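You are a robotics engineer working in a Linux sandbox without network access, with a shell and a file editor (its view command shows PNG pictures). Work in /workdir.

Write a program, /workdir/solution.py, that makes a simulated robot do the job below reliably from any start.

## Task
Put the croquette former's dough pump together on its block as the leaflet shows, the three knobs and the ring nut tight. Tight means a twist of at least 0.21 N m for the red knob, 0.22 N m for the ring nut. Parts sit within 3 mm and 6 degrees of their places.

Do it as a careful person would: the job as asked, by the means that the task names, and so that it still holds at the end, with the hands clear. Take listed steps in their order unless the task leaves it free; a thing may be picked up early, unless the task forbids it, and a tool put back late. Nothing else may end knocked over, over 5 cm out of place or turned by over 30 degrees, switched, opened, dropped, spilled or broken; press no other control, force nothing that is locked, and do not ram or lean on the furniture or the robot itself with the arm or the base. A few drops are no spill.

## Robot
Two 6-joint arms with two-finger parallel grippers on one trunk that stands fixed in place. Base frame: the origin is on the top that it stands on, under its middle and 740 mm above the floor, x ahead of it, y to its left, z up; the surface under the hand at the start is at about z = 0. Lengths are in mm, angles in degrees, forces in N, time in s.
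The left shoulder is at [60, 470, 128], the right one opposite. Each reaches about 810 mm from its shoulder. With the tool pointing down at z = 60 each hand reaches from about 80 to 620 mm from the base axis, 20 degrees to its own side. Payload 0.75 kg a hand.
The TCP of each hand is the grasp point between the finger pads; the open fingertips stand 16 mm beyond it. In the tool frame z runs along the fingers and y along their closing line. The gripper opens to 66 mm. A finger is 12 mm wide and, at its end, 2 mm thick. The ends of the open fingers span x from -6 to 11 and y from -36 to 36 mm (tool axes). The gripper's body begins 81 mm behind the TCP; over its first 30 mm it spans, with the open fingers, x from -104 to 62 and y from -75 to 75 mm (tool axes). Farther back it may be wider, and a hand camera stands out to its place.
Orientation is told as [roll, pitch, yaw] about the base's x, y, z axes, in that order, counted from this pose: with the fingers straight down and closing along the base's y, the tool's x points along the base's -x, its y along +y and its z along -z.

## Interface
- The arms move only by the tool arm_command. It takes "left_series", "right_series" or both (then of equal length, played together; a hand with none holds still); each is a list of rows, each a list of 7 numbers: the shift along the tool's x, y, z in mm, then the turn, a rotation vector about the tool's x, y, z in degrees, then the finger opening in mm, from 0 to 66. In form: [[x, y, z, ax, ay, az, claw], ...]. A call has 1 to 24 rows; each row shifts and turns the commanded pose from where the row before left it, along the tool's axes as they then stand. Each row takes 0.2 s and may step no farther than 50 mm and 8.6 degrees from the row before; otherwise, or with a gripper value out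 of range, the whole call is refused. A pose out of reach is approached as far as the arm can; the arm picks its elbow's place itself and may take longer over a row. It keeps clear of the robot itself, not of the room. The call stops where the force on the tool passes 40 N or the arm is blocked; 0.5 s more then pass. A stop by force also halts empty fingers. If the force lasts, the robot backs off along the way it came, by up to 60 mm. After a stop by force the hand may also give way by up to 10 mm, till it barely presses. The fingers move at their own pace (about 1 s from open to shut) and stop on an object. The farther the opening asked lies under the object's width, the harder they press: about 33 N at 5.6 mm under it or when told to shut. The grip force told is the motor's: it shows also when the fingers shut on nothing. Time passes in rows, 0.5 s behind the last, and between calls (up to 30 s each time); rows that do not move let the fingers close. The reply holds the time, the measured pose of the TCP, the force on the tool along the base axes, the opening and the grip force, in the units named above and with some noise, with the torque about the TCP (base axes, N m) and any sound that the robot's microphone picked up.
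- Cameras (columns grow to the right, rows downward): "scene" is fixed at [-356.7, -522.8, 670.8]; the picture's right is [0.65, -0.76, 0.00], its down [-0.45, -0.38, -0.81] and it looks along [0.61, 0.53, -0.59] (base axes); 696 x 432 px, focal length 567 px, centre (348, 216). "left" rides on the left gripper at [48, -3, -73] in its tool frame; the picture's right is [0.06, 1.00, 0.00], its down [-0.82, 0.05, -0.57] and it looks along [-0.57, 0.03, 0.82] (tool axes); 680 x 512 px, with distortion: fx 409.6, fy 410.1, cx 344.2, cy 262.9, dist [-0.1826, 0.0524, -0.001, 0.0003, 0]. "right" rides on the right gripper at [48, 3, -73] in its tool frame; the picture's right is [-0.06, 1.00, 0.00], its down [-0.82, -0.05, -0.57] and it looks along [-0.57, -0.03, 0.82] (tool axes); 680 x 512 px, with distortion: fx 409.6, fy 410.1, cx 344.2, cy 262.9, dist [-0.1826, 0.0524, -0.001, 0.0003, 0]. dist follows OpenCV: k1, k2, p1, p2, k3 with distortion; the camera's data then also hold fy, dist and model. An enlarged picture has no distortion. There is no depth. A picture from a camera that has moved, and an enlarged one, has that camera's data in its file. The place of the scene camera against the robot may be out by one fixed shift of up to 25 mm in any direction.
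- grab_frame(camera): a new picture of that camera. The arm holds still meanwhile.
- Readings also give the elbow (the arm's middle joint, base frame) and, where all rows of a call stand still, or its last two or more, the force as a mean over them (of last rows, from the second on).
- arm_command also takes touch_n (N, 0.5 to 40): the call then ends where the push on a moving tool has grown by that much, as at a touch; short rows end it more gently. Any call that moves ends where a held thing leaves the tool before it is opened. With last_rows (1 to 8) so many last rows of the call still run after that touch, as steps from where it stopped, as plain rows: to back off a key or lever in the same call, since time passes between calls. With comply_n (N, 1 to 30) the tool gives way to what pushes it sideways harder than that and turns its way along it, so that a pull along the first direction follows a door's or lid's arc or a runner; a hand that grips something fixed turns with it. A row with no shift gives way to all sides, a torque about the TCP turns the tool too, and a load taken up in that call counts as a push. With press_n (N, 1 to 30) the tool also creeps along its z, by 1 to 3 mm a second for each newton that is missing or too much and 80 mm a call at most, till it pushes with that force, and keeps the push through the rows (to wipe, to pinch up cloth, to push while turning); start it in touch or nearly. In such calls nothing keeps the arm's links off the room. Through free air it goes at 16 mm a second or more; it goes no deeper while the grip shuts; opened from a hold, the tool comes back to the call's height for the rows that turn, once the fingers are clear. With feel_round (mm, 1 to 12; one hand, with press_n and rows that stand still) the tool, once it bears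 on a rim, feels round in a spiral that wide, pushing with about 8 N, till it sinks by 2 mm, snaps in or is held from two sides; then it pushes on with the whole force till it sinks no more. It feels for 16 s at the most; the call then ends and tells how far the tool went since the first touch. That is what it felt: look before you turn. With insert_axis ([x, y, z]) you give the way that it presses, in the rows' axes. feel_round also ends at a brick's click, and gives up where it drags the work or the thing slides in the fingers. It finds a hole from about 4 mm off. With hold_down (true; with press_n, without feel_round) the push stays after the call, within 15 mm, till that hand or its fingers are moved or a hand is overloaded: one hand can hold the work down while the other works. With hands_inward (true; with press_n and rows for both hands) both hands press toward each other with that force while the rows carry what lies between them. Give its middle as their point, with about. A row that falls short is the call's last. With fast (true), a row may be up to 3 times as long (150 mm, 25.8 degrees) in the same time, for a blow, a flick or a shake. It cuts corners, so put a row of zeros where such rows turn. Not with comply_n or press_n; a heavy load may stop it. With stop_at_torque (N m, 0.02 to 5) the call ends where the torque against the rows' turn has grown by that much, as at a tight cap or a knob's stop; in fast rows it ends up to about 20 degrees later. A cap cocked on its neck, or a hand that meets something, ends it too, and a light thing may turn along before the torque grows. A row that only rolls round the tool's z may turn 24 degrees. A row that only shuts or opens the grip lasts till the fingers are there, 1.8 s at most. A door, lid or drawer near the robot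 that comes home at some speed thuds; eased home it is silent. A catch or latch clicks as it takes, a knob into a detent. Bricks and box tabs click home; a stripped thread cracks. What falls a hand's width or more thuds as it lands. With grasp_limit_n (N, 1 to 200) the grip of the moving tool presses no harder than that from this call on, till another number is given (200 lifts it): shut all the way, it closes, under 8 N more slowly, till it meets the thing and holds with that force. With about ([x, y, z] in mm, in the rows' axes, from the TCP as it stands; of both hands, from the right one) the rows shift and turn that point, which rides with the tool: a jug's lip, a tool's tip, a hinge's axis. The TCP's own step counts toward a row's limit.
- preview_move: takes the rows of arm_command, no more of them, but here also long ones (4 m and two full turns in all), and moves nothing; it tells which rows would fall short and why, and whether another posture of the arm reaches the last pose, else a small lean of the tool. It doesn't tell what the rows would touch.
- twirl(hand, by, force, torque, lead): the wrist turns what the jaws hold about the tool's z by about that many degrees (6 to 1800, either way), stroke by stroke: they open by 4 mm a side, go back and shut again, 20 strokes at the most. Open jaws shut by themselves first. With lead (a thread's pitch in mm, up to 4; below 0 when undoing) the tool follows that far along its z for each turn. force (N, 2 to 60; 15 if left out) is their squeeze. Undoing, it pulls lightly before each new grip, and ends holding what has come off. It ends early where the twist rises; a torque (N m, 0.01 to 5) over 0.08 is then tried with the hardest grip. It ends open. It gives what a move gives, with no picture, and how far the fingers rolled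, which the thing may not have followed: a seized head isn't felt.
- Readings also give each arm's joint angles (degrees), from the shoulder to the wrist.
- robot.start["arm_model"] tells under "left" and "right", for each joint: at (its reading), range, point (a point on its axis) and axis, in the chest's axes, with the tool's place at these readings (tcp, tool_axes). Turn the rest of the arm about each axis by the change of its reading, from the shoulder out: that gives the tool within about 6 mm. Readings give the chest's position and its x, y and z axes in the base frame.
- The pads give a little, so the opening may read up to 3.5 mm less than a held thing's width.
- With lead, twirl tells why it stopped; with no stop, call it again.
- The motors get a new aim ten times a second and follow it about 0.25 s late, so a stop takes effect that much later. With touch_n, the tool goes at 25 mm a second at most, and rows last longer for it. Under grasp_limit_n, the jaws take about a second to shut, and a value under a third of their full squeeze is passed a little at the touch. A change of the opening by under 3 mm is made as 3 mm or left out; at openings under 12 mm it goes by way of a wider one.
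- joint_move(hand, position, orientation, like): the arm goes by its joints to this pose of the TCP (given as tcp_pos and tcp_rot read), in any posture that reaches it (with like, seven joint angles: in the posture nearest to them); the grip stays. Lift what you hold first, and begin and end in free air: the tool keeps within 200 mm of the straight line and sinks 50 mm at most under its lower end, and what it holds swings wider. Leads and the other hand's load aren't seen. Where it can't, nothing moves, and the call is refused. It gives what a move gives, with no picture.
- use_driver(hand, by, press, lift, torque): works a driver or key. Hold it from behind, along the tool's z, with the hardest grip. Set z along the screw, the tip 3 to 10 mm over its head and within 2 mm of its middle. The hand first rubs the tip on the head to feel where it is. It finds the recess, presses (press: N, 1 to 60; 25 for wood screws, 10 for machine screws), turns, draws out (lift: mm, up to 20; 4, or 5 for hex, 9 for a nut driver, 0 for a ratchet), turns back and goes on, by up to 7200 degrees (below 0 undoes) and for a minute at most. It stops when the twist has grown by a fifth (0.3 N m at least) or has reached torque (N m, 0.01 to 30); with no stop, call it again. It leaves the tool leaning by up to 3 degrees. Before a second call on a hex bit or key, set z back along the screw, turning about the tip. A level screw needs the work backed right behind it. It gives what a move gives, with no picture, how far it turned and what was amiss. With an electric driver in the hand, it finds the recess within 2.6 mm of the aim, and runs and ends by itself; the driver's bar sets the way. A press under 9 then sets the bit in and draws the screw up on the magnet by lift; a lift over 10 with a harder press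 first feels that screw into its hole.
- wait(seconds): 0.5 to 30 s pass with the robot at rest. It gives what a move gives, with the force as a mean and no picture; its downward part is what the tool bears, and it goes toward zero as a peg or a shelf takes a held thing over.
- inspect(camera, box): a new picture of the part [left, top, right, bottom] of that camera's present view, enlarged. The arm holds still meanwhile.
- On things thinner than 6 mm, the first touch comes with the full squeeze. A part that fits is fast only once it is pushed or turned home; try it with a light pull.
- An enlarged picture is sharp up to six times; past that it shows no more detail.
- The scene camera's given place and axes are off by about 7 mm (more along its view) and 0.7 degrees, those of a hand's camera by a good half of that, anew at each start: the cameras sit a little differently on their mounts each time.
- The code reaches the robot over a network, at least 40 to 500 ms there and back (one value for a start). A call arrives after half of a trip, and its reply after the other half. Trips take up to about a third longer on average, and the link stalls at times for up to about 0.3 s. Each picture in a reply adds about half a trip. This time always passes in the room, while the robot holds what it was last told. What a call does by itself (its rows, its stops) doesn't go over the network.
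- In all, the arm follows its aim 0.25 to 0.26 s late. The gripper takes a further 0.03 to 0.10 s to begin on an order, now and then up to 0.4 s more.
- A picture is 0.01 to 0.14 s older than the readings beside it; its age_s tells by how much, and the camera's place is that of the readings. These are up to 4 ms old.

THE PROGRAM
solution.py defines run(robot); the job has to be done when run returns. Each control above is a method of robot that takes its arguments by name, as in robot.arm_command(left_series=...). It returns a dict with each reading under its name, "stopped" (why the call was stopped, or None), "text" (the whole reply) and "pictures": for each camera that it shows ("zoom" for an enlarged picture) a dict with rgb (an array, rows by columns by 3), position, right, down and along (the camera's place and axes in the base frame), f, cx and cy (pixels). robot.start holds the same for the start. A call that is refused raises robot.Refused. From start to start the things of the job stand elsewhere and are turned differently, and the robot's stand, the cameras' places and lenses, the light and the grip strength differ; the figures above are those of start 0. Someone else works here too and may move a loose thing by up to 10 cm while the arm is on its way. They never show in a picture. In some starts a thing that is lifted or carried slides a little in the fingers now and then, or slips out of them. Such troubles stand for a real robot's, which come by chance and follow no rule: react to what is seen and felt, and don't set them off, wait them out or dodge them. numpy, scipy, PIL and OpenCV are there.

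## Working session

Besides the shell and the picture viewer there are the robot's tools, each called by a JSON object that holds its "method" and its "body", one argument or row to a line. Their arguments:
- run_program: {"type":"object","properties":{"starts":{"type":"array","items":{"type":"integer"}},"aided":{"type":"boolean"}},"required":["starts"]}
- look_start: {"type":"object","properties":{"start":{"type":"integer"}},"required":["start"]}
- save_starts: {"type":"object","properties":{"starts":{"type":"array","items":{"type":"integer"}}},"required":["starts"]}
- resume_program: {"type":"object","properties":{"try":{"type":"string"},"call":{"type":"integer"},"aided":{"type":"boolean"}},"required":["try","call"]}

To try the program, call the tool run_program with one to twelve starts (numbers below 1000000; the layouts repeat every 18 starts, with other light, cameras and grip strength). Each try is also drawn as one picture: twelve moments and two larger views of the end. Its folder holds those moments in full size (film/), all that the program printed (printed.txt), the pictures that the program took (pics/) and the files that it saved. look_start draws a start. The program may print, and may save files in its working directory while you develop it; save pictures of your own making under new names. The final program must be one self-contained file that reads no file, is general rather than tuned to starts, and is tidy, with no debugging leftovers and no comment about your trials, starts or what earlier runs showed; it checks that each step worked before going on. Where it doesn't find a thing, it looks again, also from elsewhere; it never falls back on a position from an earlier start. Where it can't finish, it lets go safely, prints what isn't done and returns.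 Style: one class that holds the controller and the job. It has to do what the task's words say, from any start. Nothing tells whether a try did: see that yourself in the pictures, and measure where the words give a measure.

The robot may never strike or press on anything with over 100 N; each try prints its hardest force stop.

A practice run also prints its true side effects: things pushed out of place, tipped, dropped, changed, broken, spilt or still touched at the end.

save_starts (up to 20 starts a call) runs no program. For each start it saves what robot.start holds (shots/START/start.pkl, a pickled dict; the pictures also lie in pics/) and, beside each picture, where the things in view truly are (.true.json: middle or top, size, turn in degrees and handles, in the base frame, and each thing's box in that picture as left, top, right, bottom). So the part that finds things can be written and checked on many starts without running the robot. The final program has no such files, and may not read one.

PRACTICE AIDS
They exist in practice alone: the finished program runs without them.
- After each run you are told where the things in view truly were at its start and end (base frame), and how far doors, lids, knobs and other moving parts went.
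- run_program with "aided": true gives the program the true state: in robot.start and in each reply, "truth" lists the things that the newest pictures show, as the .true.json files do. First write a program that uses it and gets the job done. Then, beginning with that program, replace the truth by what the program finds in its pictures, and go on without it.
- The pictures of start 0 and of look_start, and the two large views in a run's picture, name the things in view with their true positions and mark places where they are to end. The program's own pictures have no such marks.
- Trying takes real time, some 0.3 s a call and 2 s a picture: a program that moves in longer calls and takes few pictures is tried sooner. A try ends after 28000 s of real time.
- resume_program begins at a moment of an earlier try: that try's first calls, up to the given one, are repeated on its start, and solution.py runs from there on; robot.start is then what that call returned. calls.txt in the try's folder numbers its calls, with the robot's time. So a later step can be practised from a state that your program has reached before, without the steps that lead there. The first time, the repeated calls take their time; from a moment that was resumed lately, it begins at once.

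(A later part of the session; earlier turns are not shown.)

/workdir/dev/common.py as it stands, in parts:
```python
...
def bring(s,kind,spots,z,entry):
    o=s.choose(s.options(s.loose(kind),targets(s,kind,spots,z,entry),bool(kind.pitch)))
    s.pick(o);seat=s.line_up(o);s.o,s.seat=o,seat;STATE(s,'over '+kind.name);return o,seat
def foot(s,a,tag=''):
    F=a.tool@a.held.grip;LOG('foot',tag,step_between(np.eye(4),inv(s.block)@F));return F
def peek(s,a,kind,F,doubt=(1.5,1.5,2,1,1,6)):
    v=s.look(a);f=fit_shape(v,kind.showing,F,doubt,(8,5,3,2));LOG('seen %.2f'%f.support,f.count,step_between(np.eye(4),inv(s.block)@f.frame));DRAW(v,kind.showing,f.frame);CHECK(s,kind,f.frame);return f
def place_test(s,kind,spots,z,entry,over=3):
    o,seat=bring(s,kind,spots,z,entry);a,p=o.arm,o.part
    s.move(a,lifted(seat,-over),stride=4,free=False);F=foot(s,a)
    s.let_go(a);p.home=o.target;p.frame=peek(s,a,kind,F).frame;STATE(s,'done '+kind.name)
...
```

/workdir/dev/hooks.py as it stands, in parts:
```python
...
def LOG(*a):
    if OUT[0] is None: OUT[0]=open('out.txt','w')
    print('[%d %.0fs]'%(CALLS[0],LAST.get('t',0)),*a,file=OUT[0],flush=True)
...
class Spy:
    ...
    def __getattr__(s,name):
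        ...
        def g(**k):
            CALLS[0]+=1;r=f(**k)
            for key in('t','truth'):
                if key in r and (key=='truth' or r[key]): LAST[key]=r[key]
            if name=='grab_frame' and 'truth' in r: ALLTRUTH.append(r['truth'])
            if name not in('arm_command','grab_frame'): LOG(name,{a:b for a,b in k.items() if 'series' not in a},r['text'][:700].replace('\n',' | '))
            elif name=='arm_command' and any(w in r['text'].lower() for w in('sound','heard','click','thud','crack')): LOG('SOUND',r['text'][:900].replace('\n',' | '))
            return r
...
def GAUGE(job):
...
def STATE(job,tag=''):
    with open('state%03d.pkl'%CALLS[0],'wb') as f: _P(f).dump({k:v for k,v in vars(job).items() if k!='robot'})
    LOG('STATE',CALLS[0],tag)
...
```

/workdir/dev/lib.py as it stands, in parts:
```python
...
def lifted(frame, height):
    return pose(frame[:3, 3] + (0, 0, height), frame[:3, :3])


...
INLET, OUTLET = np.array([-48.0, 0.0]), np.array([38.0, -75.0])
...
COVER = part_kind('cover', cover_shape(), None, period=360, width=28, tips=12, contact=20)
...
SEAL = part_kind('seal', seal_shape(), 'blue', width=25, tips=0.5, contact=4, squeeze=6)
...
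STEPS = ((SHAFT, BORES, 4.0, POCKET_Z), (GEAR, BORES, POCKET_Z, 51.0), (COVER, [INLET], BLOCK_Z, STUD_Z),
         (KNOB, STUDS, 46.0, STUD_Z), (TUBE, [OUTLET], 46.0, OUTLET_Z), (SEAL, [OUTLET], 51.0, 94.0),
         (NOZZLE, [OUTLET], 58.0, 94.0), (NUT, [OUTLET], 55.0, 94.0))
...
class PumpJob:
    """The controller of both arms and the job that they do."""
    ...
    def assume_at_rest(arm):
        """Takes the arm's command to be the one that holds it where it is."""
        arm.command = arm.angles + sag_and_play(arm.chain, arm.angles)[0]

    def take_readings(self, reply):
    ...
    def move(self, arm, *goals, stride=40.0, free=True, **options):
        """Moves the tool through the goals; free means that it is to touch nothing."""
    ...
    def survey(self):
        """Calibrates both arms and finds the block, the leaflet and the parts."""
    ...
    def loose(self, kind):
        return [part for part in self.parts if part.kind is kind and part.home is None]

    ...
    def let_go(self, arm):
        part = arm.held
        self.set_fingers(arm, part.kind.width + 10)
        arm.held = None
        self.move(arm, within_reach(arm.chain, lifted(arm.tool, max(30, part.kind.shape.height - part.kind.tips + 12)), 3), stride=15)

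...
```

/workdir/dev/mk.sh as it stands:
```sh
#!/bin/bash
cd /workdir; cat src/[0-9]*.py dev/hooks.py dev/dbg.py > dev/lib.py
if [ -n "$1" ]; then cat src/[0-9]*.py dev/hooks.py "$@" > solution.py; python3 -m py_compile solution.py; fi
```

View /workdir/view/a.png

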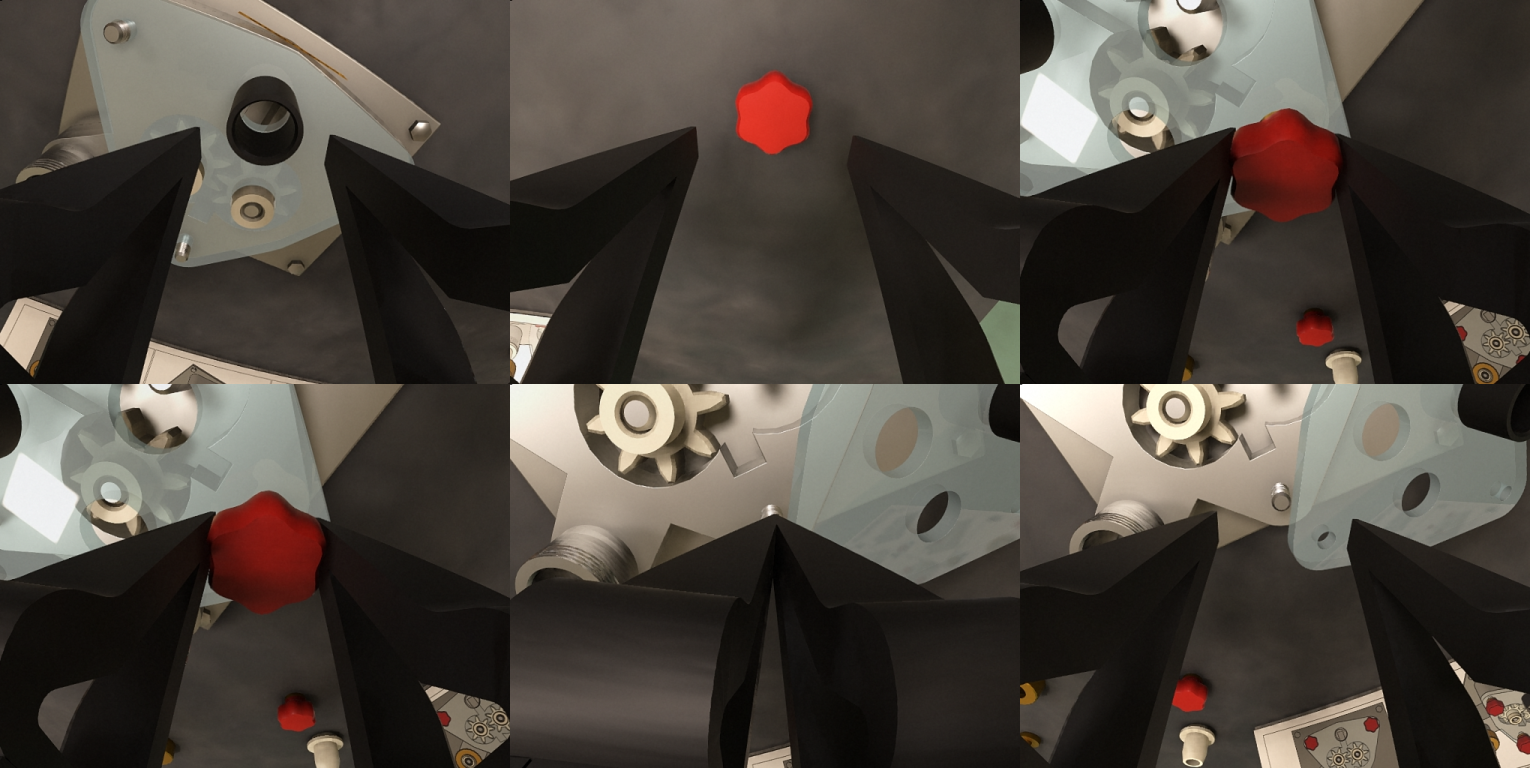

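View /workdir/runs/013_start2/film.png

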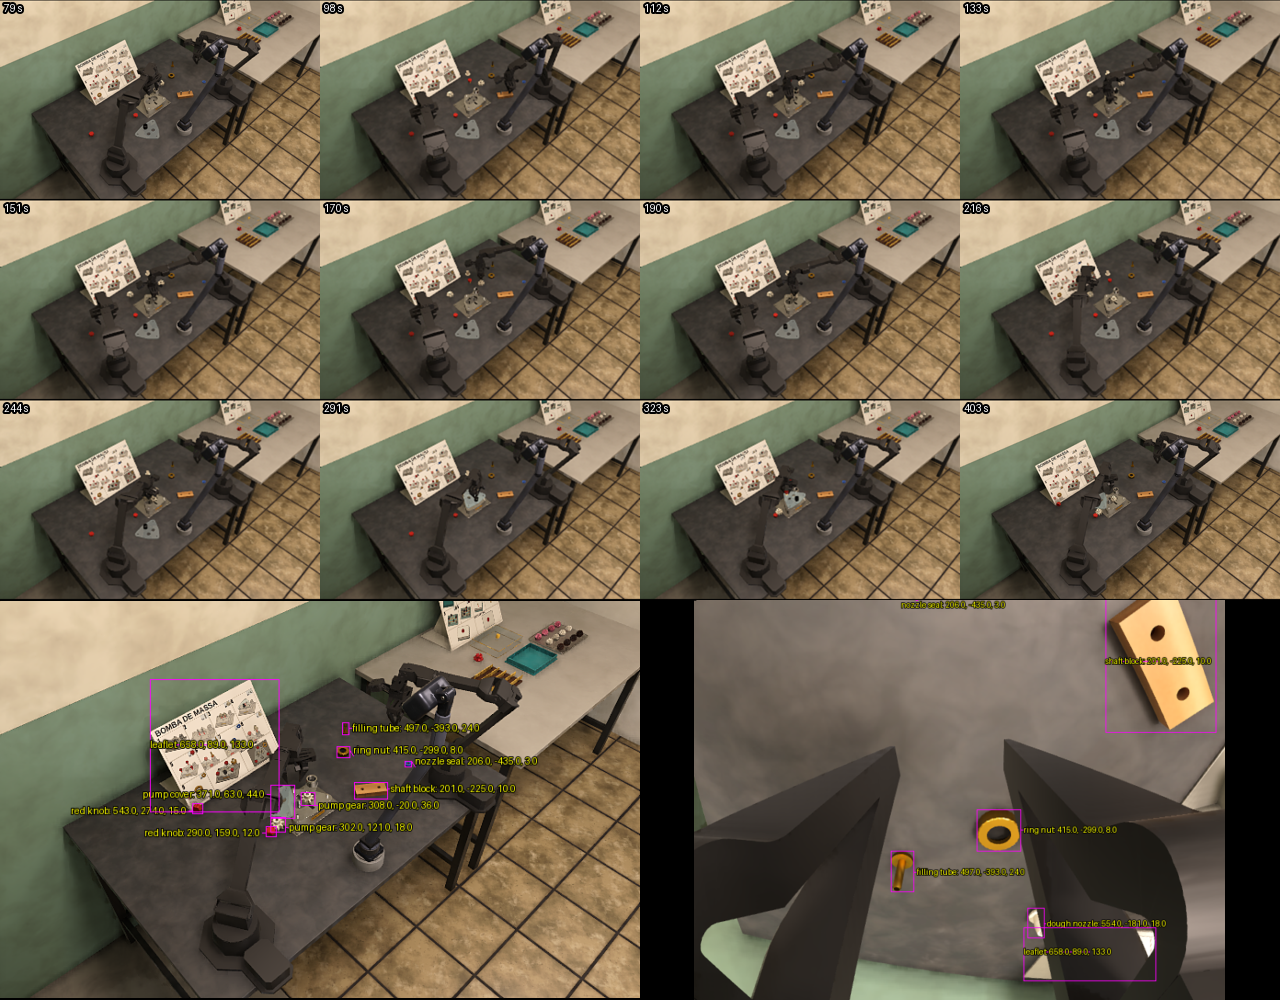

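```bash
cd /workdir; python3 - <<'E'
p='dev/hooks.py';s=open(p).read()
s=s.replace("""r['text'][:700].replace('\\n',' | '))""","""' | '.join(l for l in r['text'].split('\\n') if not any(w in l for w in('joint','elbow','chest','tcp_rot')) and not l.startswith({'left':'right','right':'left'}.get(k.get('hand'),'@')))[:900])""")
open(p,'w').write(s)
E
cat > dev/r5.py <<'E'
def screw(s,step,rest,by):
    kind,spots,z,entry=step
    o,seat=bring(s,kind,spots,rest,entry);a,p=o.arm,o.part
    s.move(a,lifted(seat,-4),stride=2,free=False);F=foot(s,a);peek(s,a,kind,F);STATE(s,'on thread')
    for k in range(6):
        r=s.take_readings(s.robot.twirl(hand=a.name,by=by,force=15,torque=0.28,lead=kind.pitch));s.assume_at_rest(a)
        F=peek(s,a,kind,foot(s,a)).frame
        if r['stopped']: break
    s.let_go(a);p.home=o.target;p.frame=peek(s,a,kind,F).frame
@guarded
def run(robot):
    s=PumpJob(Spy(robot));L,R=s.arms
    s.survey();GAUGE(s);LOG([(p.kind.name,*p.frame[:2,3].round().tolist()) for p in s.parts]);STATE(s)
    if abs(s.loose(COVER)[0].frame[0,3]-182)<10 or s.block[1,3]>30:
        place_test(s,*STEPS[2]);screw(s,STEPS[3],54,720)
    else:
        place_test(s,*STEPS[4]);place_test(s,SEAL,[OUTLET],64.5,94,1);place_test(s,*STEPS[6]);screw(s,STEPS[7],63,360)
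E
bash dev/mk.sh dev/common.py dev/r5.py
```

```text
(no output)
```

{"method": "run_program", "body": {
  "starts": [2,4,5,1],
  "aided": true
}}

```text
start 2: the program ran to its end; ended at 601 s after 92 calls; force stops 0; side effects: none; picture: runs/014_start2/film.png
truly, at the start (base frame, mm): pump gear middle [471.0, 59.0, 16.0], turned 14.0 degrees; pump gear middle [407.0, -184.0, 16.0], turned -32.0 degrees; pump cover middle [130.0, 169.0, 17.0], turned 94.0 degrees; filling tube middle [497.0, -393.0, 24.0], turned -72.0 degrees; nozzle seal middle [206.0, -435.0, 3.0], turned -151.0 degrees; dough nozzle middle [554.0, -181.0, 18.0], turned -71.0 degrees; red knob middle [483.0, -140.0, 12.0], turned 47.0 degrees; red knob middle [360.0, 454.0, 12.0], turned -28.0 degrees; red knob middle [291.0, 157.0, 12.0], turned 122.0 degrees; ring nut middle [415.0, -299.0, 8.0], turned 68.0 degrees; shaft block middle [203.0, -225.0, 10.0], turned -122.0 degrees; leaflet middle [658.0, 89.0, 133.0], turned -88.0 degrees
truly, at the end (base frame, mm): gear shaft middle [219.0, -200.0, 28.0], turned -122.0 degrees; pump gear middle [471.0, 59.0, 16.0], turned 14.0 degrees; gear shaft middle [187.0, -250.0, 28.0], turned -122.0 degrees; pump gear middle [407.0, -184.0, 16.0], turned -32.0 degrees; pump cover middle [303.0, 1.0, 55.0], turned -90.0 degrees; filling tube middle [497.0, -393.0, 24.0], turned -72.0 degrees; nozzle seal middle [206.0, -435.0, 3.0], turned -151.0 degrees; dough nozzle middle [554.0, -181.0, 18.0], turned -71.0 degrees; red knob middle [483.0, -140.0, 12.0], turned 47.0 degrees; red knob middle [357.0, 0.0, 58.0], turned 126.0 degrees; red knob middle [291.0, 157.0, 12.0], turned 122.0 degrees; ring nut middle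 [415.0, -299.0, 8.0], turned 68.0 degrees; shaft block middle [203.0, -225.0, 10.0], turned -122.0 degrees; leaflet middle [658.0, 89.0, 133.0], turned -88.0 degrees
ok

start 4: the program ran to its end; ended at 324 s after 120 calls; force stops 0; side effects: none; picture: runs/014_start4/film.png
truly, at the start (base frame, mm): gear shaft middle [260.0, -168.0, 28.0], turned -82.0 degrees; pump gear middle [358.0, -227.0, 16.0], turned -168.0 degrees; gear shaft middle [268.0, -227.0, 28.0], turned -82.0 degrees; pump gear middle [478.0, -183.0, 16.0], turned 138.0 degrees; pump cover middle [281.0, 216.0, 17.0], turned 7.0 degrees; filling tube middle [449.0, -26.0, 24.0], turned -118.0 degrees; nozzle seal middle [481.0, -110.0, 3.0], turned -155.0 degrees; dough nozzle middle [369.0, -394.0, 18.0], turned -97.0 degrees; red knob middle [316.0, 425.0, 12.0], turned -165.0 degrees; red knob middle [459.0, 31.0, 12.0], turned 134.0 degrees; red knob middle [489.0, 125.0, 12.0], turned -165.0 degrees; ring nut middle [265.0, -312.0, 8.0], turned -130.0 degrees; shaft block middle [264.0, -197.0, 10.0], turned -82.0 degrees; leaflet middle [656.0, -1.0, 133.0], turned -88.0 degrees
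truly, at the end (base frame, mm): gear shaft middle [260.0, -168.0, 28.0], turned -82.0 degrees; pump gear middle [358.0, -227.0, 16.0], turned -168.0 degrees; gear shaft middle [268.0, -227.0, 28.0], turned -82.0 degrees; pump gear middle [478.0, -183.0, 16.0], turned 138.0 degrees; pump cover middle [281.0, 216.0, 17.0], turned 7.0 degrees; filling tube middle [345.0, -76.0, 70.0], turned -118.0 degrees; nozzle seal middle [345.0, -75.0, 55.0], turned -165.0 degrees; dough nozzle middle [344.0, -75.0, 75.0], turned -67.0 degrees; red knob middle [316.0, 425.0, 12.0], turned -165.0 degrees; red knob middle [459.0, 31.0, 12.0], turned 134.0 degrees; red knob middle [489.0, 125.0, 12.0], turned -165.0 degrees; ring nut middle [345.0, -75.0, 64.0], turned -109.0 degrees; shaft block middle [264.0, -197.0, 10.0], turned -82.0 degrees; leaflet middle [656.0, -1.0, 133.0], turned -88.0 degrees
ok

start 5: the program ran to its end; ended at 308 s after 114 calls; force stops 0; side effects: none; picture: runs/014_start5/film.png
truly, at the start (base frame, mm): gear shaft middle [433.0, -180.0, 28.0], turned -99.0 degrees; pump gear middle [344.0, 184.0, 16.0], turned 19.0 degrees; gear shaft middle [424.0, -239.0, 28.0], turned -99.0 degrees; pump gear middle [468.0, -90.0, 16.0], turned 2.0 degrees; pump cover middle [390.0, 388.0, 17.0], turned -3.0 degrees; filling tube middle [160.0, 94.0, 24.0], turned -1.0 degrees; nozzle seal middle [157.0, -163.0, 3.0], turned 4.0 degrees; dough nozzle middle [502.0, -191.0, 18.0], turned 69.0 degrees; red knob middle [393.0, -26.0, 12.0], turned 77.0 degrees; red knob middle [450.0, 53.0, 12.0], turned -12.0 degrees; red knob middle [457.0, 217.0, 12.0], turned -98.0 degrees; ring nut middle [267.0, -388.0, 8.0], turned -29.0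 degrees; shaft block middle [429.0, -210.0, 10.0], turned -99.0 degrees; leaflet middle [665.0, -56.0, 133.0], turned -90.0 degrees
truly, at the end (base frame, mm): gear shaft middle [433.0, -180.0, 28.0], turned -99.0 degrees; pump gear middle [344.0, 184.0, 16.0], turned 19.0 degrees; gear shaft middle [424.0, -239.0, 28.0], turned -99.0 degrees; pump gear middle [468.0, -90.0, 16.0], turned 2.0 degrees; pump cover middle [390.0, 388.0, 17.0], turned -3.0 degrees; filling tube middle [345.0, -75.0, 70.0], turned 44.0 degrees; dough nozzle middle [345.0, -76.0, 75.0], turned 39.0 degrees; red knob middle [393.0, -26.0, 12.0], turned 77.0 degrees; red knob middle [450.0, 53.0, 12.0], turned -12.0 degrees; red knob middle [457.0, 217.0, 12.0], turned -98.0 degrees; ring nut middle [345.0, -75.0, 64.0], turned 13.0 degrees; shaft block middle [429.0, -210.0, 10.0], turned -99.0 degrees; leaflet middle [665.0, -56.0, 133.0], turned -90.0 degrees
ok

start 1: the program ran to its end; ended at 321 s after 80 calls; force stops 0; side effects: none; picture: runs/014_start1/film.png
truly, at the start (base frame, mm): gear shaft middle [292.0, -104.0, 28.0], turned -86.0 degrees; pump gear middle [177.0, -106.0, 16.0], turned 77.0 degrees; gear shaft middle [296.0, -164.0, 28.0], turned -86.0 degrees; pump gear middle [105.0, -201.0, 16.0], turned -28.0 degrees; pump cover middle [135.0, 266.0, 17.0], turned -134.0 degrees; filling tube middle [482.0, -227.0, 24.0], turned -143.0 degrees; nozzle seal middle [202.0, -200.0, 3.0], turned 112.0 degrees; dough nozzle middle [592.0, -235.0, 18.0], turned -76.0 degrees; red knob middle [403.0, -130.0, 12.0], turned -19.0 degrees; red knob middle [438.0, 162.0, 12.0], turned -53.0 degrees; red knob middle [439.0, 309.0, 12.0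], turned -76.0 degrees; ring nut middle [404.0, -373.0, 8.0], turned -50.0 degrees; leaflet middle [613.0, 40.0, 133.0], turned -100.0 degrees; shaft block middle [294.0, -134.0, 10.0], turned -86.0 degrees
truly, at the end (base frame, mm): gear shaft middle [292.0, -104.0, 28.0], turned -86.0 degrees; pump gear middle [177.0, -106.0, 16.0], turned 77.0 degrees; gear shaft middle [296.0, -164.0, 28.0], turned -86.0 degrees; pump gear middle [105.0, -201.0, 16.0], turned -28.0 degrees; pump cover middle [304.0, 50.0, 55.0], turned -90.0 degrees; filling tube middle [482.0, -227.0, 24.0], turned -143.0 degrees; nozzle seal middle [202.0, -200.0, 3.0], turned 112.0 degrees; dough nozzle middle [592.0, -235.0, 18.0], turned -76.0 degrees; red knob middle [259.0, 118.0, 57.0], turned -84.0 degrees; red knob middle [439.0, 309.0, 12.0], turned -76.0 degrees; ring nut middle [404.0, -373.0, 8.0], turned -50.0 degrees; shaft block middle [294.0, -134.0, 10.0], turned -86.0 degrees; leaflet middle [613.0, 40.0, 133.0], turned -100.0 degrees
ok
```

```bash
cd /workdir; for n in 2 1; do sed -n '/STATE 38/,$p' runs/014_start$n/out.txt | grep -v "preview\|picture" | cut -c1-520 | sed -n '/done cover/,$p' | sed "s/{'hand.*}//; s/left_//g; s/right_//g" | awk '/over knob/{f=1} f||!/ move /'; echo; done
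```

```text
[58 135s] STATE 58 done cover
[59 135s] chosen knob left cost 0.0 0 0 -60.0 [369.22 453.06   0.  ] [364.24  -0.62  54.  ]
[61 141s] examine knob 0.74 178 [-0.69 -0.15  0.96 -0.03 -0.19 -0.52]
[64 147s] fingers 0 29.2 33.0 
[71 160s] load knob 0.84 121 [-0.63  0.11 -0.23  0.15 -0.82  0.38] tool [365.23  -1.37  84.88]
[71 160s]   truth knob in block [50.17 -0.34 73.  ] [61.0, 84.0] yaw -89.0 tilt 0 est-true [ 1.02 -0.57 -0.25] est tilt 0.9
[71 160s] block here 1.00 47 [ 0.33 -0.    0.07  0.02 -0.01 -0.14]
[71 160s] miss [ 0.92 -0.94  1.17 -0.88 -0.28 -0.04]
[75 166s] STATE 75 over knob
[76 168s] move left [364.51  -1.48  77.38] err [ 0.08 -0.69  3.67 -0.18 -0.1   0.05] F [0.6, -1.6, -0.8] w 29.2  
[76 168s] foot  [ 50.45  -0.91  53.75  -0.09  -0.18 -58.92]
[77 168s] seen 0.84 121 [ 50.6   -0.99  53.69  -0.2   -0.94 -58.88]
[77 168s]   truth knob in block [50.17 -0.34 65.  ] [53.0, 77.0] yaw -89.0 tilt 0 est-true [ 0.29 -0.53  0.19] est tilt 0.9
[77 168s] STATE 77 on thread
[78 233s] twirl  t: 232.7 | tcp_pos: [362.1, 8.0, 64.7] | force: [-1.3, 2.4, -0.5] | mean force: [-1.49, 2.65, -1.76] | wrist_torque: [-0.04, -0.06, 0.04] | gripper_width: 65.9 | grasp_force: 0.0 | fingers rolled: 391.0 | strokes: 6
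[78 233s] foot  [ 50.46   1.35  41.1    2.7   -2.21 153.78]
[79 233s] seen 0.22 53 [ 50.53   1.83  41.69   3.32  -2.26 151.03]
[79 233s]   truth knob in block [50.17 -0.34 64.  ] [52.0, 75.0] yaw -116.0 tilt 0 est-true [  0.74   1.73 -10.83] est tilt 2.9
[80 307s] twirl  t: 307.1 | tcp_pos: [361.0, 8.8, 67.0] | force: [-2.9, 5.1, -1.0] | mean force: [-2.49, 3.84, -1.48] | wrist_torque: [-0.06, 0.0, 0.01] | gripper_width: 65.9 | grasp_force: 0.0 | fingers rolled: 361.0 | strokes: 5
[80 307s] foot  [ 49.42   2.36  43.38   2.65  -2.7  146.97]
[81 307s] seen 0.23 55 [ 49.15   1.84  43.57   4.22  -1.29 145.06]
[81 307s]   truth knob in block [50.17 -0.34 62.  ] [51.0, 74.0] yaw -119.0 tilt 0 est-true [-0.48  1.8  -6.95] est tilt 3.3
[82 370s] twirl  t: 370.4 | tcp_pos: [363.2, 5.7, 64.2] | force: [0.6, -0.7, 1.0] | mean force: [0.79, -1.16, 1.14] | wrist_torque: [0.04, -0.01, 0.03] | gripper_width: 65.5 | grasp_force: 0.0 | fingers rolled: 350.0 | strokes: 3
[82 370s] foot  [ 51.71  -0.96  40.62   2.09  -2.43 156.49]
[83 370s] seen 0.24 58 [ 51.6   -1.34  42.04   2.93   0.09 158.17]
[83 370s]   truth knob in block [50.17 -0.34 61.  ] [50.0, 73.0] yaw -112.0 tilt 0 est-true [ 1.84 -1.06 -7.46] est tilt 2.1
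[84 447s] twirl  t: 447.0 | tcp_pos: [364.3, -1.8, 62.9] | force: [-3.4, 4.4, -1.2] | mean force: [-0.85, 2.21, -0.8] | wrist_torque: [-0.02, -0.05, -0.01] | gripper_width: 65.9 | grasp_force: 0.0 | fingers rolled: 237.0 | strokes: 4
[84 447s] foot  [ 52.69  -8.43  39.32   2.34  -2.09 148.11]
[85 447s] seen 0.12 29 [ 52.47  -7.83  38.29   3.58  -3.31 150.28]
[85 447s]   truth knob in block [50.17 -0.34 60.  ] [49.0, 72.0] yaw -18.0 tilt 0 est-true [  2.7   -8.09 -10.23] est tilt 3.6
[86 512s] twirl  t: 512.1 | tcp_pos: [360.9, 7.3, 63.9] | force: [1.4, -3.3, -0.1] | mean force: [2.08, -3.28, 0.64] | wrist_torque: [0.04, 0.02, 0.0] | gripper_width: 65.9 | grasp_force: 0.0 | fingers rolled: 146.0 | strokes: 3
[86 512s] foot  [ 49.41   0.65  40.35   2.26  -1.74 132.83]
[87 512s] seen 0.21 52 [ 49.54   1.18  42.28   3.73  -2.73 133.62]
[87 512s]   truth knob in block [50.17 -0.34 60.  ] [48.0, 71.0] yaw -122.0 tilt 0 est-true [-0.26  0.89 -6.24] est tilt 3.6
[88 596s] twirl  t: 595.9 | tcp_pos: [363.3, 8.0, 62.6] | force: [0.0, -1.1, -0.5] | mean force: [0.14, 0.11, 0.19] | wrist_torque: [0.04, 0.01, 0.02] | gripper_width: 65.5 | grasp_force: 0.0 | fingers rolled: 433.0 | strokes: 5 | stopped: the twist at the wrist rose to the torque asked for
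[88 596s] foot  [ 51.77   0.93  39.08   2.23  -1.4  170.91]
[89 596s] seen 0.21 53 [ 52.39   0.9   39.74   1.25  -1.27 169.05]
[89 596s]   truth knob in block [50.17 -0.34 58.  ] [47.0, 70.0] yaw 126.0 tilt 0 est-true [ 2.37  1.06 -6.76] est tilt 1.2
[90 598s] fingers 40 39.6 0.9 
[91 600s] move left [368.91  -2.84  90.5 ] err [-0.05 -0.63 -1.72  0.12  0.08  0.02] F [-3.3, 5.2, -1.0] w 39.6  
[92 600s] seen 0.19 47 [ 53.37   0.72  41.02   0.65  -0.6  167.48]
[92 600s]   truth knob in block [50.17 -0.34 58.  ] [47.0, 70.0] yaw 126.0 tilt 0 est-true [ 3.28  0.97 -5.48] est tilt 0.6

[56 119s] STATE 56 done cover
[57 119s] chosen knob left cost 0.0 -45 0 -60.0 [437.04 167.79   0.  ] [258.19 120.82  54.  ]
[59 123s] examine knob 0.71 195 [-1.25  0.06  2.44  0.07 -0.14 -0.88]
[62 128s] fingers 0 30.4 33.1 
[66 135s] load knob 0.75 134 [-0.78  0.28  1.23 -0.03 -0.54 -0.21] tool [257.79 120.54  83.73]
[66 135s]   truth knob in block [-47.89  66.75  70.  ] [59.0, 82.0] yaw -69.0 tilt 0 est-true [ 0.1   0.19 -0.19] est tilt 0.7
[66 135s] block here 0.84 245 [ 0.6   0.57  0.12  0.32 -0.28  0.14]
[66 135s] miss [ 0.12 -1.35 -1.93 -1.01  0.03 -0.35]
[67 137s] STATE 67 over knob
[68 140s] move left [257.72 121.07  78.5 ] err [ 0.07 -0.37  2.83 -0.09  0.02  0.07] F [-0.4, -0.5, 9.2] w 30.4  
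[68 140s] foot  [-47.78  67.74  53.08   0.17  -0.31  21.76]
[69 140s] seen 0.73 133 [-47.75  67.47  52.97  -0.55  -0.33  21.82]
[69 140s]   truth knob in block [-47.89  67.75  65.  ] [53.0, 77.0] yaw -68.0 tilt 0 est-true [ 0.05 -0.18 -0.53] est tilt 0.6
[69 140s] STATE 69 on thread
[70 193s] twirl  t: 193.1 | tcp_pos: [256.9, 111.2, 73.0] | force: [1.6, -2.0, -0.7] | mean force: [0.92, -1.85, -0.54] | wrist_torque: [0.03, 0.06, 0.03] | gripper_width: 46.7 | grasp_force: 0.0 | fingers rolled: 720.0 | strokes: 6
[70 193s] foot  [-47.62  67.41  49.58   0.71   0.11  23.35]
[71 193s] seen 0.75 202 [-47.66  67.7   51.05  -0.18  -0.58  24.09]
[71 193s]   truth knob in block [-47.89  67.75  63.  ] [51.0, 74.0] yaw -66.0 tilt 0 est-true [ 0.11 -0.04 -0.45] est tilt 0.6
[72 248s] twirl  t: 247.8 | tcp_pos: [257.6, 111.0, 71.9] | force: [0.0, 0.6, 0.8] | mean force: [-0.64, 0.31, 0.42] | wrist_torque: [0.04, 0.05, 0.04] | gripper_width: 47.9 | grasp_force: 0.1 | fingers rolled: 720.0 | strokes: 6
[72 248s] foot  [-46.89  67.01  48.44   0.3    0.17  24.45]
[73 248s] seen 0.73 202 [-47.58  68.02  48.52  -0.17  -0.37  27.17]
[73 248s]   truth knob in block [-47.89  67.75  60.  ] [49.0, 72.0] yaw -63.0 tilt 0 est-true [0.23 0.28 0.01] est tilt 0.4
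[74 302s] twirl  t: 302.3 | tcp_pos: [256.2, 112.4, 67.3] | force: [1.1, -1.4, -0.7] | mean force: [0.67, -1.12, -0.71] | wrist_torque: [0.02, 0.02, -0.01] | gripper_width: 47.5 | grasp_force: 0.1 | fingers rolled: 720.0 | strokes: 6
[74 302s] foot  [-48.38  68.38  43.86   0.36   0.44  26.36]
[75 302s] seen 0.78 215 [-47.73  67.8   46.04  -0.35  -0.18  31.31]
[75 302s]   truth knob in block [-47.89  67.75  58.  ] [46.0, 69.0] yaw -59.0 tilt 0 est-true [ 0.11  0.11 -0.46] est tilt 0.4
[76 317s] twirl  t: 316.8 | tcp_pos: [257.6, 115.2, 67.7] | force: [0.4, 0.6, -0.8] | mean force: [0.01, 0.65, 0.74] | wrist_torque: [0.05, 0.04, -0.01] | gripper_width: 47.5 | grasp_force: 0.1 | fingers rolled: 23.0 | strokes: 2 | stopped: the twist at the wrist rose to the torque asked for
[76 317s] foot  [-47.62  71.04  44.31   0.47   0.91  -7.34]
[77 317s] seen 0.26 71 [-47.73  70.24  43.91  -0.29   0.62 -10.44]
[77 317s]   truth knob in block [-47.89  67.75  57.  ] [46.0, 69.0] yaw -84.0 tilt 0 est-true [ 0.29  2.54 -1.59] est tilt 0.7
[78 318s] fingers 40 40.3 0.0 
[79 320s] move left [258.33 123.9   96.75] err [-0.7   0.14 -2.88 -0.01  0.03  0.3 ] F [-0.3, -0.1, -1.8] w 40.3  
[80 320s] seen 0.32 84 [-47.68  70.42  45.66  -0.39   0.22 -13.57]
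[80 320s]   truth knob in block [-47.89  67.75  57.  ] [46.0, 69.0] yaw -84.0 tilt 0 est-true [0.26 2.74 0.16] est tilt 0.4
```

```bash
cd /workdir; for n in 4; do sed -n '/STATE 38/,$p' runs/014_start$n/out.txt | grep -v "preview\|picture" | cut -c1-520 | sed "s/{'hand.*}//; s/left_//g; s/right_//g" ; echo; done
```

```text
[38 70s] STATE 38 
[39 89s] move left [260.37 389.64 200.04] err [ 0.37 -0.36  0.04 -0.   -0.   -0.02] F [1.5, -1.7, 1.6] w 66.1  
[40 89s] chosen filling tube right cost 1.4 45 -7 45.0 [457.5  -28.05   0.  ] [353.46 -77.23  46.  ]
[41 93s] move right [455.18 -31.05  81.41] err [-0.2  -0.87 -2.23 -0.1   0.16 -0.28] F [-0.9, 0.5, 0.3] w 25.8  
[42 93s] examine filling tube 0.82 239 [-0.56 -0.49  0.76  0.3  -0.04 -0.26]
[43 95s] move right [458.06 -27.49  48.09] err [ 0.05 -0.01  0.42  0.03  0.01 -0.17] F [-0.2, -1.8, 1.4] w 25.8  
[44 96s] move right [458.46 -26.8   45.6 ] err [ 0.19  0.42  0.9   0.09 -0.07 -0.17] F [-0.3, -1.0, 0.3] w 25.8  
[45 97s] fingers 0 8.4 32.9 
[46 99s] move right [458.16 -27.69  63.58] err [ 0.3  -0.41 -1.3  -0.14  0.01 -0.12] F [0.1, 0.8, -1.8] w 8.4  
[47 102s] move right [355.88 -76.27 119.85] err [ 0.76 -0.9   0.03 -0.04 -0.04  0.52] F [3.6, 4.7, -0.1] w 8.4  
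[48 103s] move right [355.98 -75.66 115.14] err [ 0.85 -0.29  1.32 -0.03 -0.03 -0.08] F [1.1, 0.4, 1.2] w 8.4  
[49 103s] load filling tube 0.76 125 [-1.52  0.2  -1.72  0.03 -2.88  0.27] tool [355.98 -75.66 115.14]
[49 103s]   truth filling tube in block [ 38.83 -75.04  96.  ] [72.0, 120.0] yaw -119.0 tilt 0 est-true [-0.05 -0.04  0.17] est tilt 2.9
[49 103s] block here 0.90 385 [-0.3   0.14  0.32  0.04  0.13 -0.05]
[49 103s] miss [ 1.91  0.68  3.02  1.97 -2.2  -0.07]
[50 105s] move right [355.   -75.71 111.93] err [-0.7  -0.83 -0.07  0.22 -0.14  0.02] F [-2.5, -2.6, -0.7] w 8.4  
[51 105s] load filling tube 0.92 152 [ 0.37 -0.13 -0.99  0.43  1.48  0.09] tool [355.   -75.71 111.93]
[51 105s]   truth filling tube in block [ 37.83 -75.03  93.  ] [68.0, 118.0] yaw -119.0 tilt 3 est-true [-0.61 -0.51  1.05] est tilt 1.3
[51 105s] block here 0.93 354 [-0.31  0.02  0.07 -0.01  0.14 -0.  ]
[51 105s] miss [-0.88 -1.03  1.07 -1.08  0.6   0.02]
[52 106s] move right [355.41 -75.31 107.72] err [-0.03  0.16 -1.21 -0.34  0.17  0.14] F [2.6, 4.1, -0.9] w 8.4  
[52 106s] STATE 52 over filling tube
[53 109s] move right [355.91 -74.72  89.23] err [ 0.46  0.75  4.31  0.07 -0.    0.16] F [-1.2, -0.3, 10.4] w 8.4  
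[53 109s] foot  [ 38.26 -74.17  47.29   0.06   0.14  -2.47]
[54 110s] fingers 20 20.5 0.0 
[55 112s] move right [355.93 -74.92 121.87] err [ 0.33 -0.    1.74 -0.06  0.08 -0.21] F [-0.4, -0.2, -2.3] w 20.5  
[56 112s] seen 0.68 196 [ 38.39 -74.27  47.51   0.61  -0.43  -3.93]
[56 112s]   truth filling tube in block [ 37.83 -75.03  70.  ] [46.0, 94.0] yaw -119.0 tilt 0 est-true [0.37 0.52 1.51] est tilt 0.7
[56 112s] STATE 56 done filling tube
[57 112s] chosen seal right cost 7.1 60 0 60.0 [ 489.08 -112.8     0.  ] [353.46 -77.23  64.5 ]
[58 115s] move right [ 491.46 -110.     57.4 ] err [ 1.13  0.64  0.9   0.14 -0.14 -0.01] F [1.9, 1.1, 1.1] w 41.4  
[59 115s] examine seal 0.80 225 [-0.63 -0.87  2.31  0.13 -0.04 -0.  ]
[60 118s] move right [ 490.64 -110.7    23.18] err [ 0.94  0.81  1.38  0.23 -0.2  -0.  ] F [0.7, 1.0, 0.5] w 41.4  
[61 119s] move right [ 490.54 -110.9    19.48] err [ 0.84  0.6   0.67  0.23 -0.2  -0.  ] F [0.3, 1.0, 0.0] w 41.4  
[62 120s] move right [ 490.24 -111.7    19.16] err [ 0.54 -0.2   0.36  0.06 -0.08 -0.  ] F [-0.2, 0.2, 0.7] w 41.4  
[63 122s] fingers 0 22.8 3.7 
[64 124s] move right [ 489.43 -113.01   36.07] err [ 0.11 -0.2  -2.64 -0.35  0.37 -0.01] F [-0.1, 0.2, -2.3] w 22.8  
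[65 127s] move right [353.39 -75.07 120.54] err [-1.38 -0.14 -1.31 -0.07  0.05  0.3 ] F [0.6, 1.4, 1.2] w 22.8  
[66 129s] move right [354.8  -75.29 116.73] err [ 0.03 -0.36  0.88 -0.07  0.06  0.1 ] F [-0.3, 0.2, 0.7] w 22.8  
[67 129s] load seal 0.29 62 [-0.33  0.1  -1.02 -0.02 -1.08  0.66] tool [354.8  -75.29 116.73]
[67 129s]   truth seal in block [ 38.83 -73.04 102.  ] [99.0, 104.0] yaw -155.0 tilt 1 est-true [-0.75 -2.05  1.4 ] est tilt 1.0
[67 129s] block here 0.94 399 [ 0.11  0.31  0.38 -0.    0.15 -0.03]
[67 129s] miss [-0.13 -0.33  1.62  0.87 -0.62  0.1 ]
[68 130s] move right [354.68 -75.31 113.83] err [-0.42 -0.58  0.77  0.21 -0.17  0.1 ] F [-3.7, -4.1, -1.4] w 22.8  
[69 131s] move right [355.69 -74.83 113.79] err [ 0.58 -0.1   0.73 -0.03  0.01 -0.1 ] F [-2.3, -3.9, -1.2] w 22.8  
[70 132s] move right [353.87 -74.2  113.29] err [-1.24  0.53  0.23 -0.03  0.01  0.1 ] F [2.7, 3.5, 1.2] w 22.8  
[71 133s] move right [354.57 -74.4  112.6 ] err [-0.53  0.32 -0.46 -0.01 -0.13  0.2 ] F [-2.7, -3.5, -1.1] w 22.8  
[71 133s] STATE 71 over seal
[72 137s] move right [355.88 -73.54  80.46] err [ 0.78  1.18  0.9   0.26  0.06 -0.5 ] F [0.1, -0.3, 3.8] w 22.8  
[72 137s] foot  [ 38.97 -73.45  64.67   0.26   0.21   0.51]
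[73 138s] fingers 35 34.6 0.1 
[74 140s] move right [360.63 -76.62 109.46] err [ 0.01  0.2  -1.01 -0.27  0.31 -0.02] F [0.6, 0.3, -1.2] w 35.0  
[75 140s] seen 0.38 106 [ 39.29 -73.62  65.16   0.11   0.06  -1.46]
[75 140s]   truth seal in block [ 37.83 -75.03  55.  ] [52.0, 57.0] yaw -165.0 tilt 0 est-true [ 1.46  1.41 12.66] est tilt 0.1
[75 140s] STATE 75 done seal
[76 140s] chosen nozzle right cost 4.4 15 0 45.0 [ 376.15 -396.05    0.  ] [353.46 -77.23  58.  ]
[77 145s] move right [ 378.59 -395.22   67.92] err [ 0.02  0.18 -0.08  0.04 -0.29 -0.26] F [0.2, 0.2, 2.1] w 39.9  
[78 145s] examine nozzle 0.79 309 [-0.29 -0.01  0.19  0.05 -0.19  2.46]
[79 147s] move right [ 378.46 -395.29   31.37] err [ 0.19  0.11  0.18  0.07 -0.38 -0.24] F [0.6, 1.5, 0.9] w 39.9  
[80 148s] move right [ 377.65 -395.29   28.1 ] err [-0.62  0.12 -0.09 -0.03  0.11  0.16] F [-0.4, -0.6, 1.8] w 39.9  
[81 149s] fingers 0 22.4 32.8 
[82 151s] move right [ 378.27 -395.41   49.58] err [ 0.62 -0.02 -0.41 -0.03  0.1   0.09] F [-0.6, 0.0, -2.4] w 22.4  
[83 156s] move right [353.8  -75.09 132.71] err [-1.09  0.7  -0.19 -0.02  0.14 -0.11] F [1.4, 0.1, 1.2] w 22.4  
[84 157s] move right [355.93 -76.43 127.41] err [ 1.03 -0.64  0.5   0.05  0.2  -0.11] F [-0.3, 0.7, 2.3] w 22.4  
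[85 157s] load nozzle 0.85 191 [-0.29 -0.01  1.04  0.13  0.63 -0.7 ] tool [355.93 -76.43 127.41]
[85 157s]   truth nozzle in block [ 38.83 -76.04 117.  ] [98.0, 135.0] yaw -67.0 tilt 0 est-true [ 0.48  0.77 -0.54] est tilt 0.7
[85 157s] block here 0.96 326 [-0.04  0.39  0.23  0.09  0.02 -0.11]
[85 157s] miss [ 1.31 -0.64 -0.64 -0.58  0.53 -0.11]
[86 159s] move right [355.12 -75.8  124.88] err [ 0.78  0.27 -1.19 -0.11  0.14 -0.11] F [2.6, 3.4, -0.4] w 22.4  
[87 160s] move right [354.92 -75.7  125.58] err [ 0.57  0.38 -0.49 -0.11  0.14 -0.11] F [3.2, 3.5, 0.3] w 22.4  
[88 161s] move right [354.42 -75.89 125.22] err [ 0.08  0.19 -0.85  0.16 -0.02 -0.11] F [3.7, 5.0, -0.4] w 22.4  
[88 161s] STATE 88 over nozzle
[89 164s] move right [354.2  -75.78  87.  ] err [-0.15  0.29  2.94  0.28 -0.32  0.11] F [0.1, 0.0, 1.0] w 22.4  
[89 164s] foot  [ 37.84 -74.34  58.03   0.27  -0.4   32.67]
[90 166s] fingers 34 33.4 0.1 
[91 167s] move right [353.72 -76.87 122.45] err [-0.18 -0.59  0.35 -0.   -0.    0.09] F [1.0, 0.3, -0.5] w 33.4  
[92 167s] seen 0.80 308 [ 37.77 -74.54  57.92   0.11   0.11  33.04]
[92 167s]   truth nozzle in block [ 36.83 -75.03  75.  ] [57.0, 93.0] yaw -67.0 tilt 0 est-true [0.98 0.47 0.92] est tilt 0.2
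[92 167s] STATE 92 done nozzle
[93 167s] chosen ring nut right cost 0.8 30 0 60.0 [ 272.97 -313.83    0.  ] [353.46 -77.23  63.  ]
[94 171s] move right [ 273.58 -313.25   60.48] err [ 0.61  0.58  1.48  0.12 -0.25  0.55] F [0.7, 0.6, 1.5] w 63.5  
[95 171s] examine ring nut 0.80 336 [ 0.07  0.64 -0.77  0.14  0.01  2.42]
[96 173s] move right [ 273.98 -312.95   22.18] err [ 0.93  0.24  0.95  0.41 -0.33 -0.54] F [0.5, 0.7, 1.8] w 63.5  
[97 175s] move right [ 273.66 -312.53   19.22] err [ 0.62  0.66  0.99  0.18 -0.11  0.07] F [0.7, -0.2, 1.3] w 63.5  
[98 176s] move right [ 272.96 -313.13   17.9 ] err [-0.08  0.06 -0.34  0.1   0.07  0.07] F [0.6, 0.1, 0.2] w 63.5  
[99 178s] fingers 0 47.5 32.7 
[100 179s] move right [ 272.16 -313.51   38.73] err [-0.4   0.11 -0.57 -0.09 -0.04 -0.01] F [0.2, 0.0, -2.7] w 47.5  
[101 184s] move right [351.69 -77.16 122.22] err [-1.76  0.08 -1.45 -0.2   0.31  0.19] F [0.2, -0.2, -0.8] w 47.5  
[102 185s] move right [353.5  -77.18 116.74] err [ 0.05  0.06 -0.92 -0.01  0.06  0.1 ] F [0.1, 0.3, 0.2] w 47.5  
[103 185s] load ring nut 0.66 220 [-0.45  0.01 -1.45 -0.01  0.47  2.13] tool [353.5  -77.18 116.74]
[103 185s]   truth ring nut in block [ 37.83 -75.03 107.  ] [99.0, 115.0] yaw -100.0 tilt 0 est-true [0.46 0.55 0.53] est tilt 0.5
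[103 185s] block here 0.94 308 [-0.09  0.33  0.28  0.08  0.12 -0.01]
[103 185s] miss [ 0.23  0.22  0.43 -0.49  0.19  0.1 ]
[104 186s] move right [353.41 -78.08 112.36] err [ 0.2  -0.53 -1.94 -0.27  0.15 -0.  ] F [2.7, 4.0, -0.3] w 47.5  
[105 187s] move right [353.31 -78.18 112.46] err [ 0.1  -0.63 -1.84 -0.27  0.15 -0.  ] F [2.2, 2.6, -1.4] w 47.5  
[106 188s] move right [353.11 -78.28 112.67] err [-0.1  -0.73 -1.64 -0.27  0.15 -0.  ] F [1.7, 1.6, -0.9] w 47.5  
[107 189s] move right [353.31 -77.48 114.1 ] err [ 0.1   0.07 -0.2  -0.02 -0.02 -0.  ] F [1.0, 1.1, -2.5] w 47.5  
[107 189s] STATE 107 over ring nut
[108 194s] move right [353.3  -77.48  79.97] err [ 0.08  0.07  3.67  0.15 -0.13  0.01] F [0.1, -0.6, 8.7] w 47.5  
[108 194s] foot  [ 38.14 -74.66  62.77   0.22  -0.08  34.17]
[109 194s] seen 0.54 181 [ 38.16 -74.47  62.35   0.29   0.19  33.47]
[109 194s]   truth ring nut in block [ 37.83 -75.03  70.  ] [62.0, 79.0] yaw -100.0 tilt 0 est-true [0.36 0.54 0.35] est tilt 0.3
[109 194s] STATE 109 on thread
[110 239s] twirl  t: 238.6 | tcp_pos: [348.5, -79.3, 92.2] | force: [-0.9, -1.0, 0.9] | mean force: [-1.29, -1.36, 0.37] | wrist_torque: [0.07, 0.03, 0.02] | gripper_width: 66.1 | grasp_force: 0.1 | fingers rolled: 360.0 | strokes: 4
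[110 239s] foot  [ 39.94 -72.58  73.71   0.13   0.48  31.36]
[111 239s] seen 0.21 89 [ 39.32 -73.45  74.92  -0.42   1.31  31.61]
[111 239s]   truth ring nut in block [ 37.83 -75.03  69.  ] [61.0, 77.0] yaw -99.0 tilt 0 est-true [ 1.65  1.7  13.92] est tilt 1.4
[112 276s] twirl  t: 276.0 | tcp_pos: [348.3, -77.8, 83.5] | force: [1.3, 1.9, -0.1] | mean force: [0.99, 1.37, 0.05] | wrist_torque: [-0.02, 0.01, -0.02] | gripper_width: 66.1 | grasp_force: 0.2 | fingers rolled: 360.0 | strokes: 4
[112 276s] foot  [ 39.72 -70.96  65.02   0.54   0.41  32.06]
[113 276s] seen 0.23 95 [ 39.48 -71.6   66.39   1.23  -0.09  29.74]
[113 276s]   truth ring nut in block [ 37.83 -75.03  67.  ] [59.0, 75.0] yaw -88.0 tilt 0 est-true [1.67 3.27 7.39] est tilt 1.2
[114 307s] twirl  t: 306.9 | tcp_pos: [346.9, -81.2, 78.4] | force: [2.3, 2.6, -0.4] | mean force: [2.0, 2.4, 1.12] | wrist_torque: [-0.06, 0.02, 0.03] | gripper_width: 65.7 | grasp_force: 0.1 | fingers rolled: 360.0 | strokes: 4
[114 307s] foot  [ 38.28 -74.29  59.94   0.81   0.5   32.95]
[115 307s] seen 0.37 152 [ 37.96 -74.7   58.99   1.18  -0.51  34.7 ]
[115 307s]   truth ring nut in block [ 37.83 -75.03  65.  ] [57.0, 73.0] yaw -88.0 tilt 0 est-true [0.11 0.16 1.98] est tilt 1.3
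[116 321s] twirl  t: 321.0 | tcp_pos: [346.9, -80.5, 79.5] | force: [1.6, 1.0, 0.1] | mean force: [0.27, 0.93, 0.16] | wrist_torque: [-0.01, -0.06, 0.01] | gripper_width: 65.7 | grasp_force: 0.0 | fingers rolled: 18.0 | strokes: 2 | stopped: the twist at the wrist rose to the torque asked for
[116 321s] foot  [ 38.41 -73.8   61.01   0.63   0.95   6.36]
[117 321s] seen 0.34 141 [ 38.37 -73.94  60.43   1.03   0.24   8.11]
[117 321s]   truth ring nut in block [ 37.83 -75.03  64.  ] [56.0, 72.0] yaw -109.0 tilt 0 est-true [0.58 0.95 4.43] est tilt 1.1
[118 322s] fingers 58 57.8 0.0 
[119 324s] move right [353.04 -78.72 105.39] err [ 0.21 -0.79 -2.89 -0.27  0.08  0.1 ] F [-0.3, 0.3, -2.0] w 57.8  
[120 324s] seen 0.59 246 [ 38.32 -74.35  56.84   1.21   0.24   6.7 ]
[120 324s]   truth ring nut in block [ 37.83 -75.03  64.  ] [56.0, 72.0] yaw -109.0 tilt 0 est-true [0.53 0.52 0.83] est tilt 1.2
```

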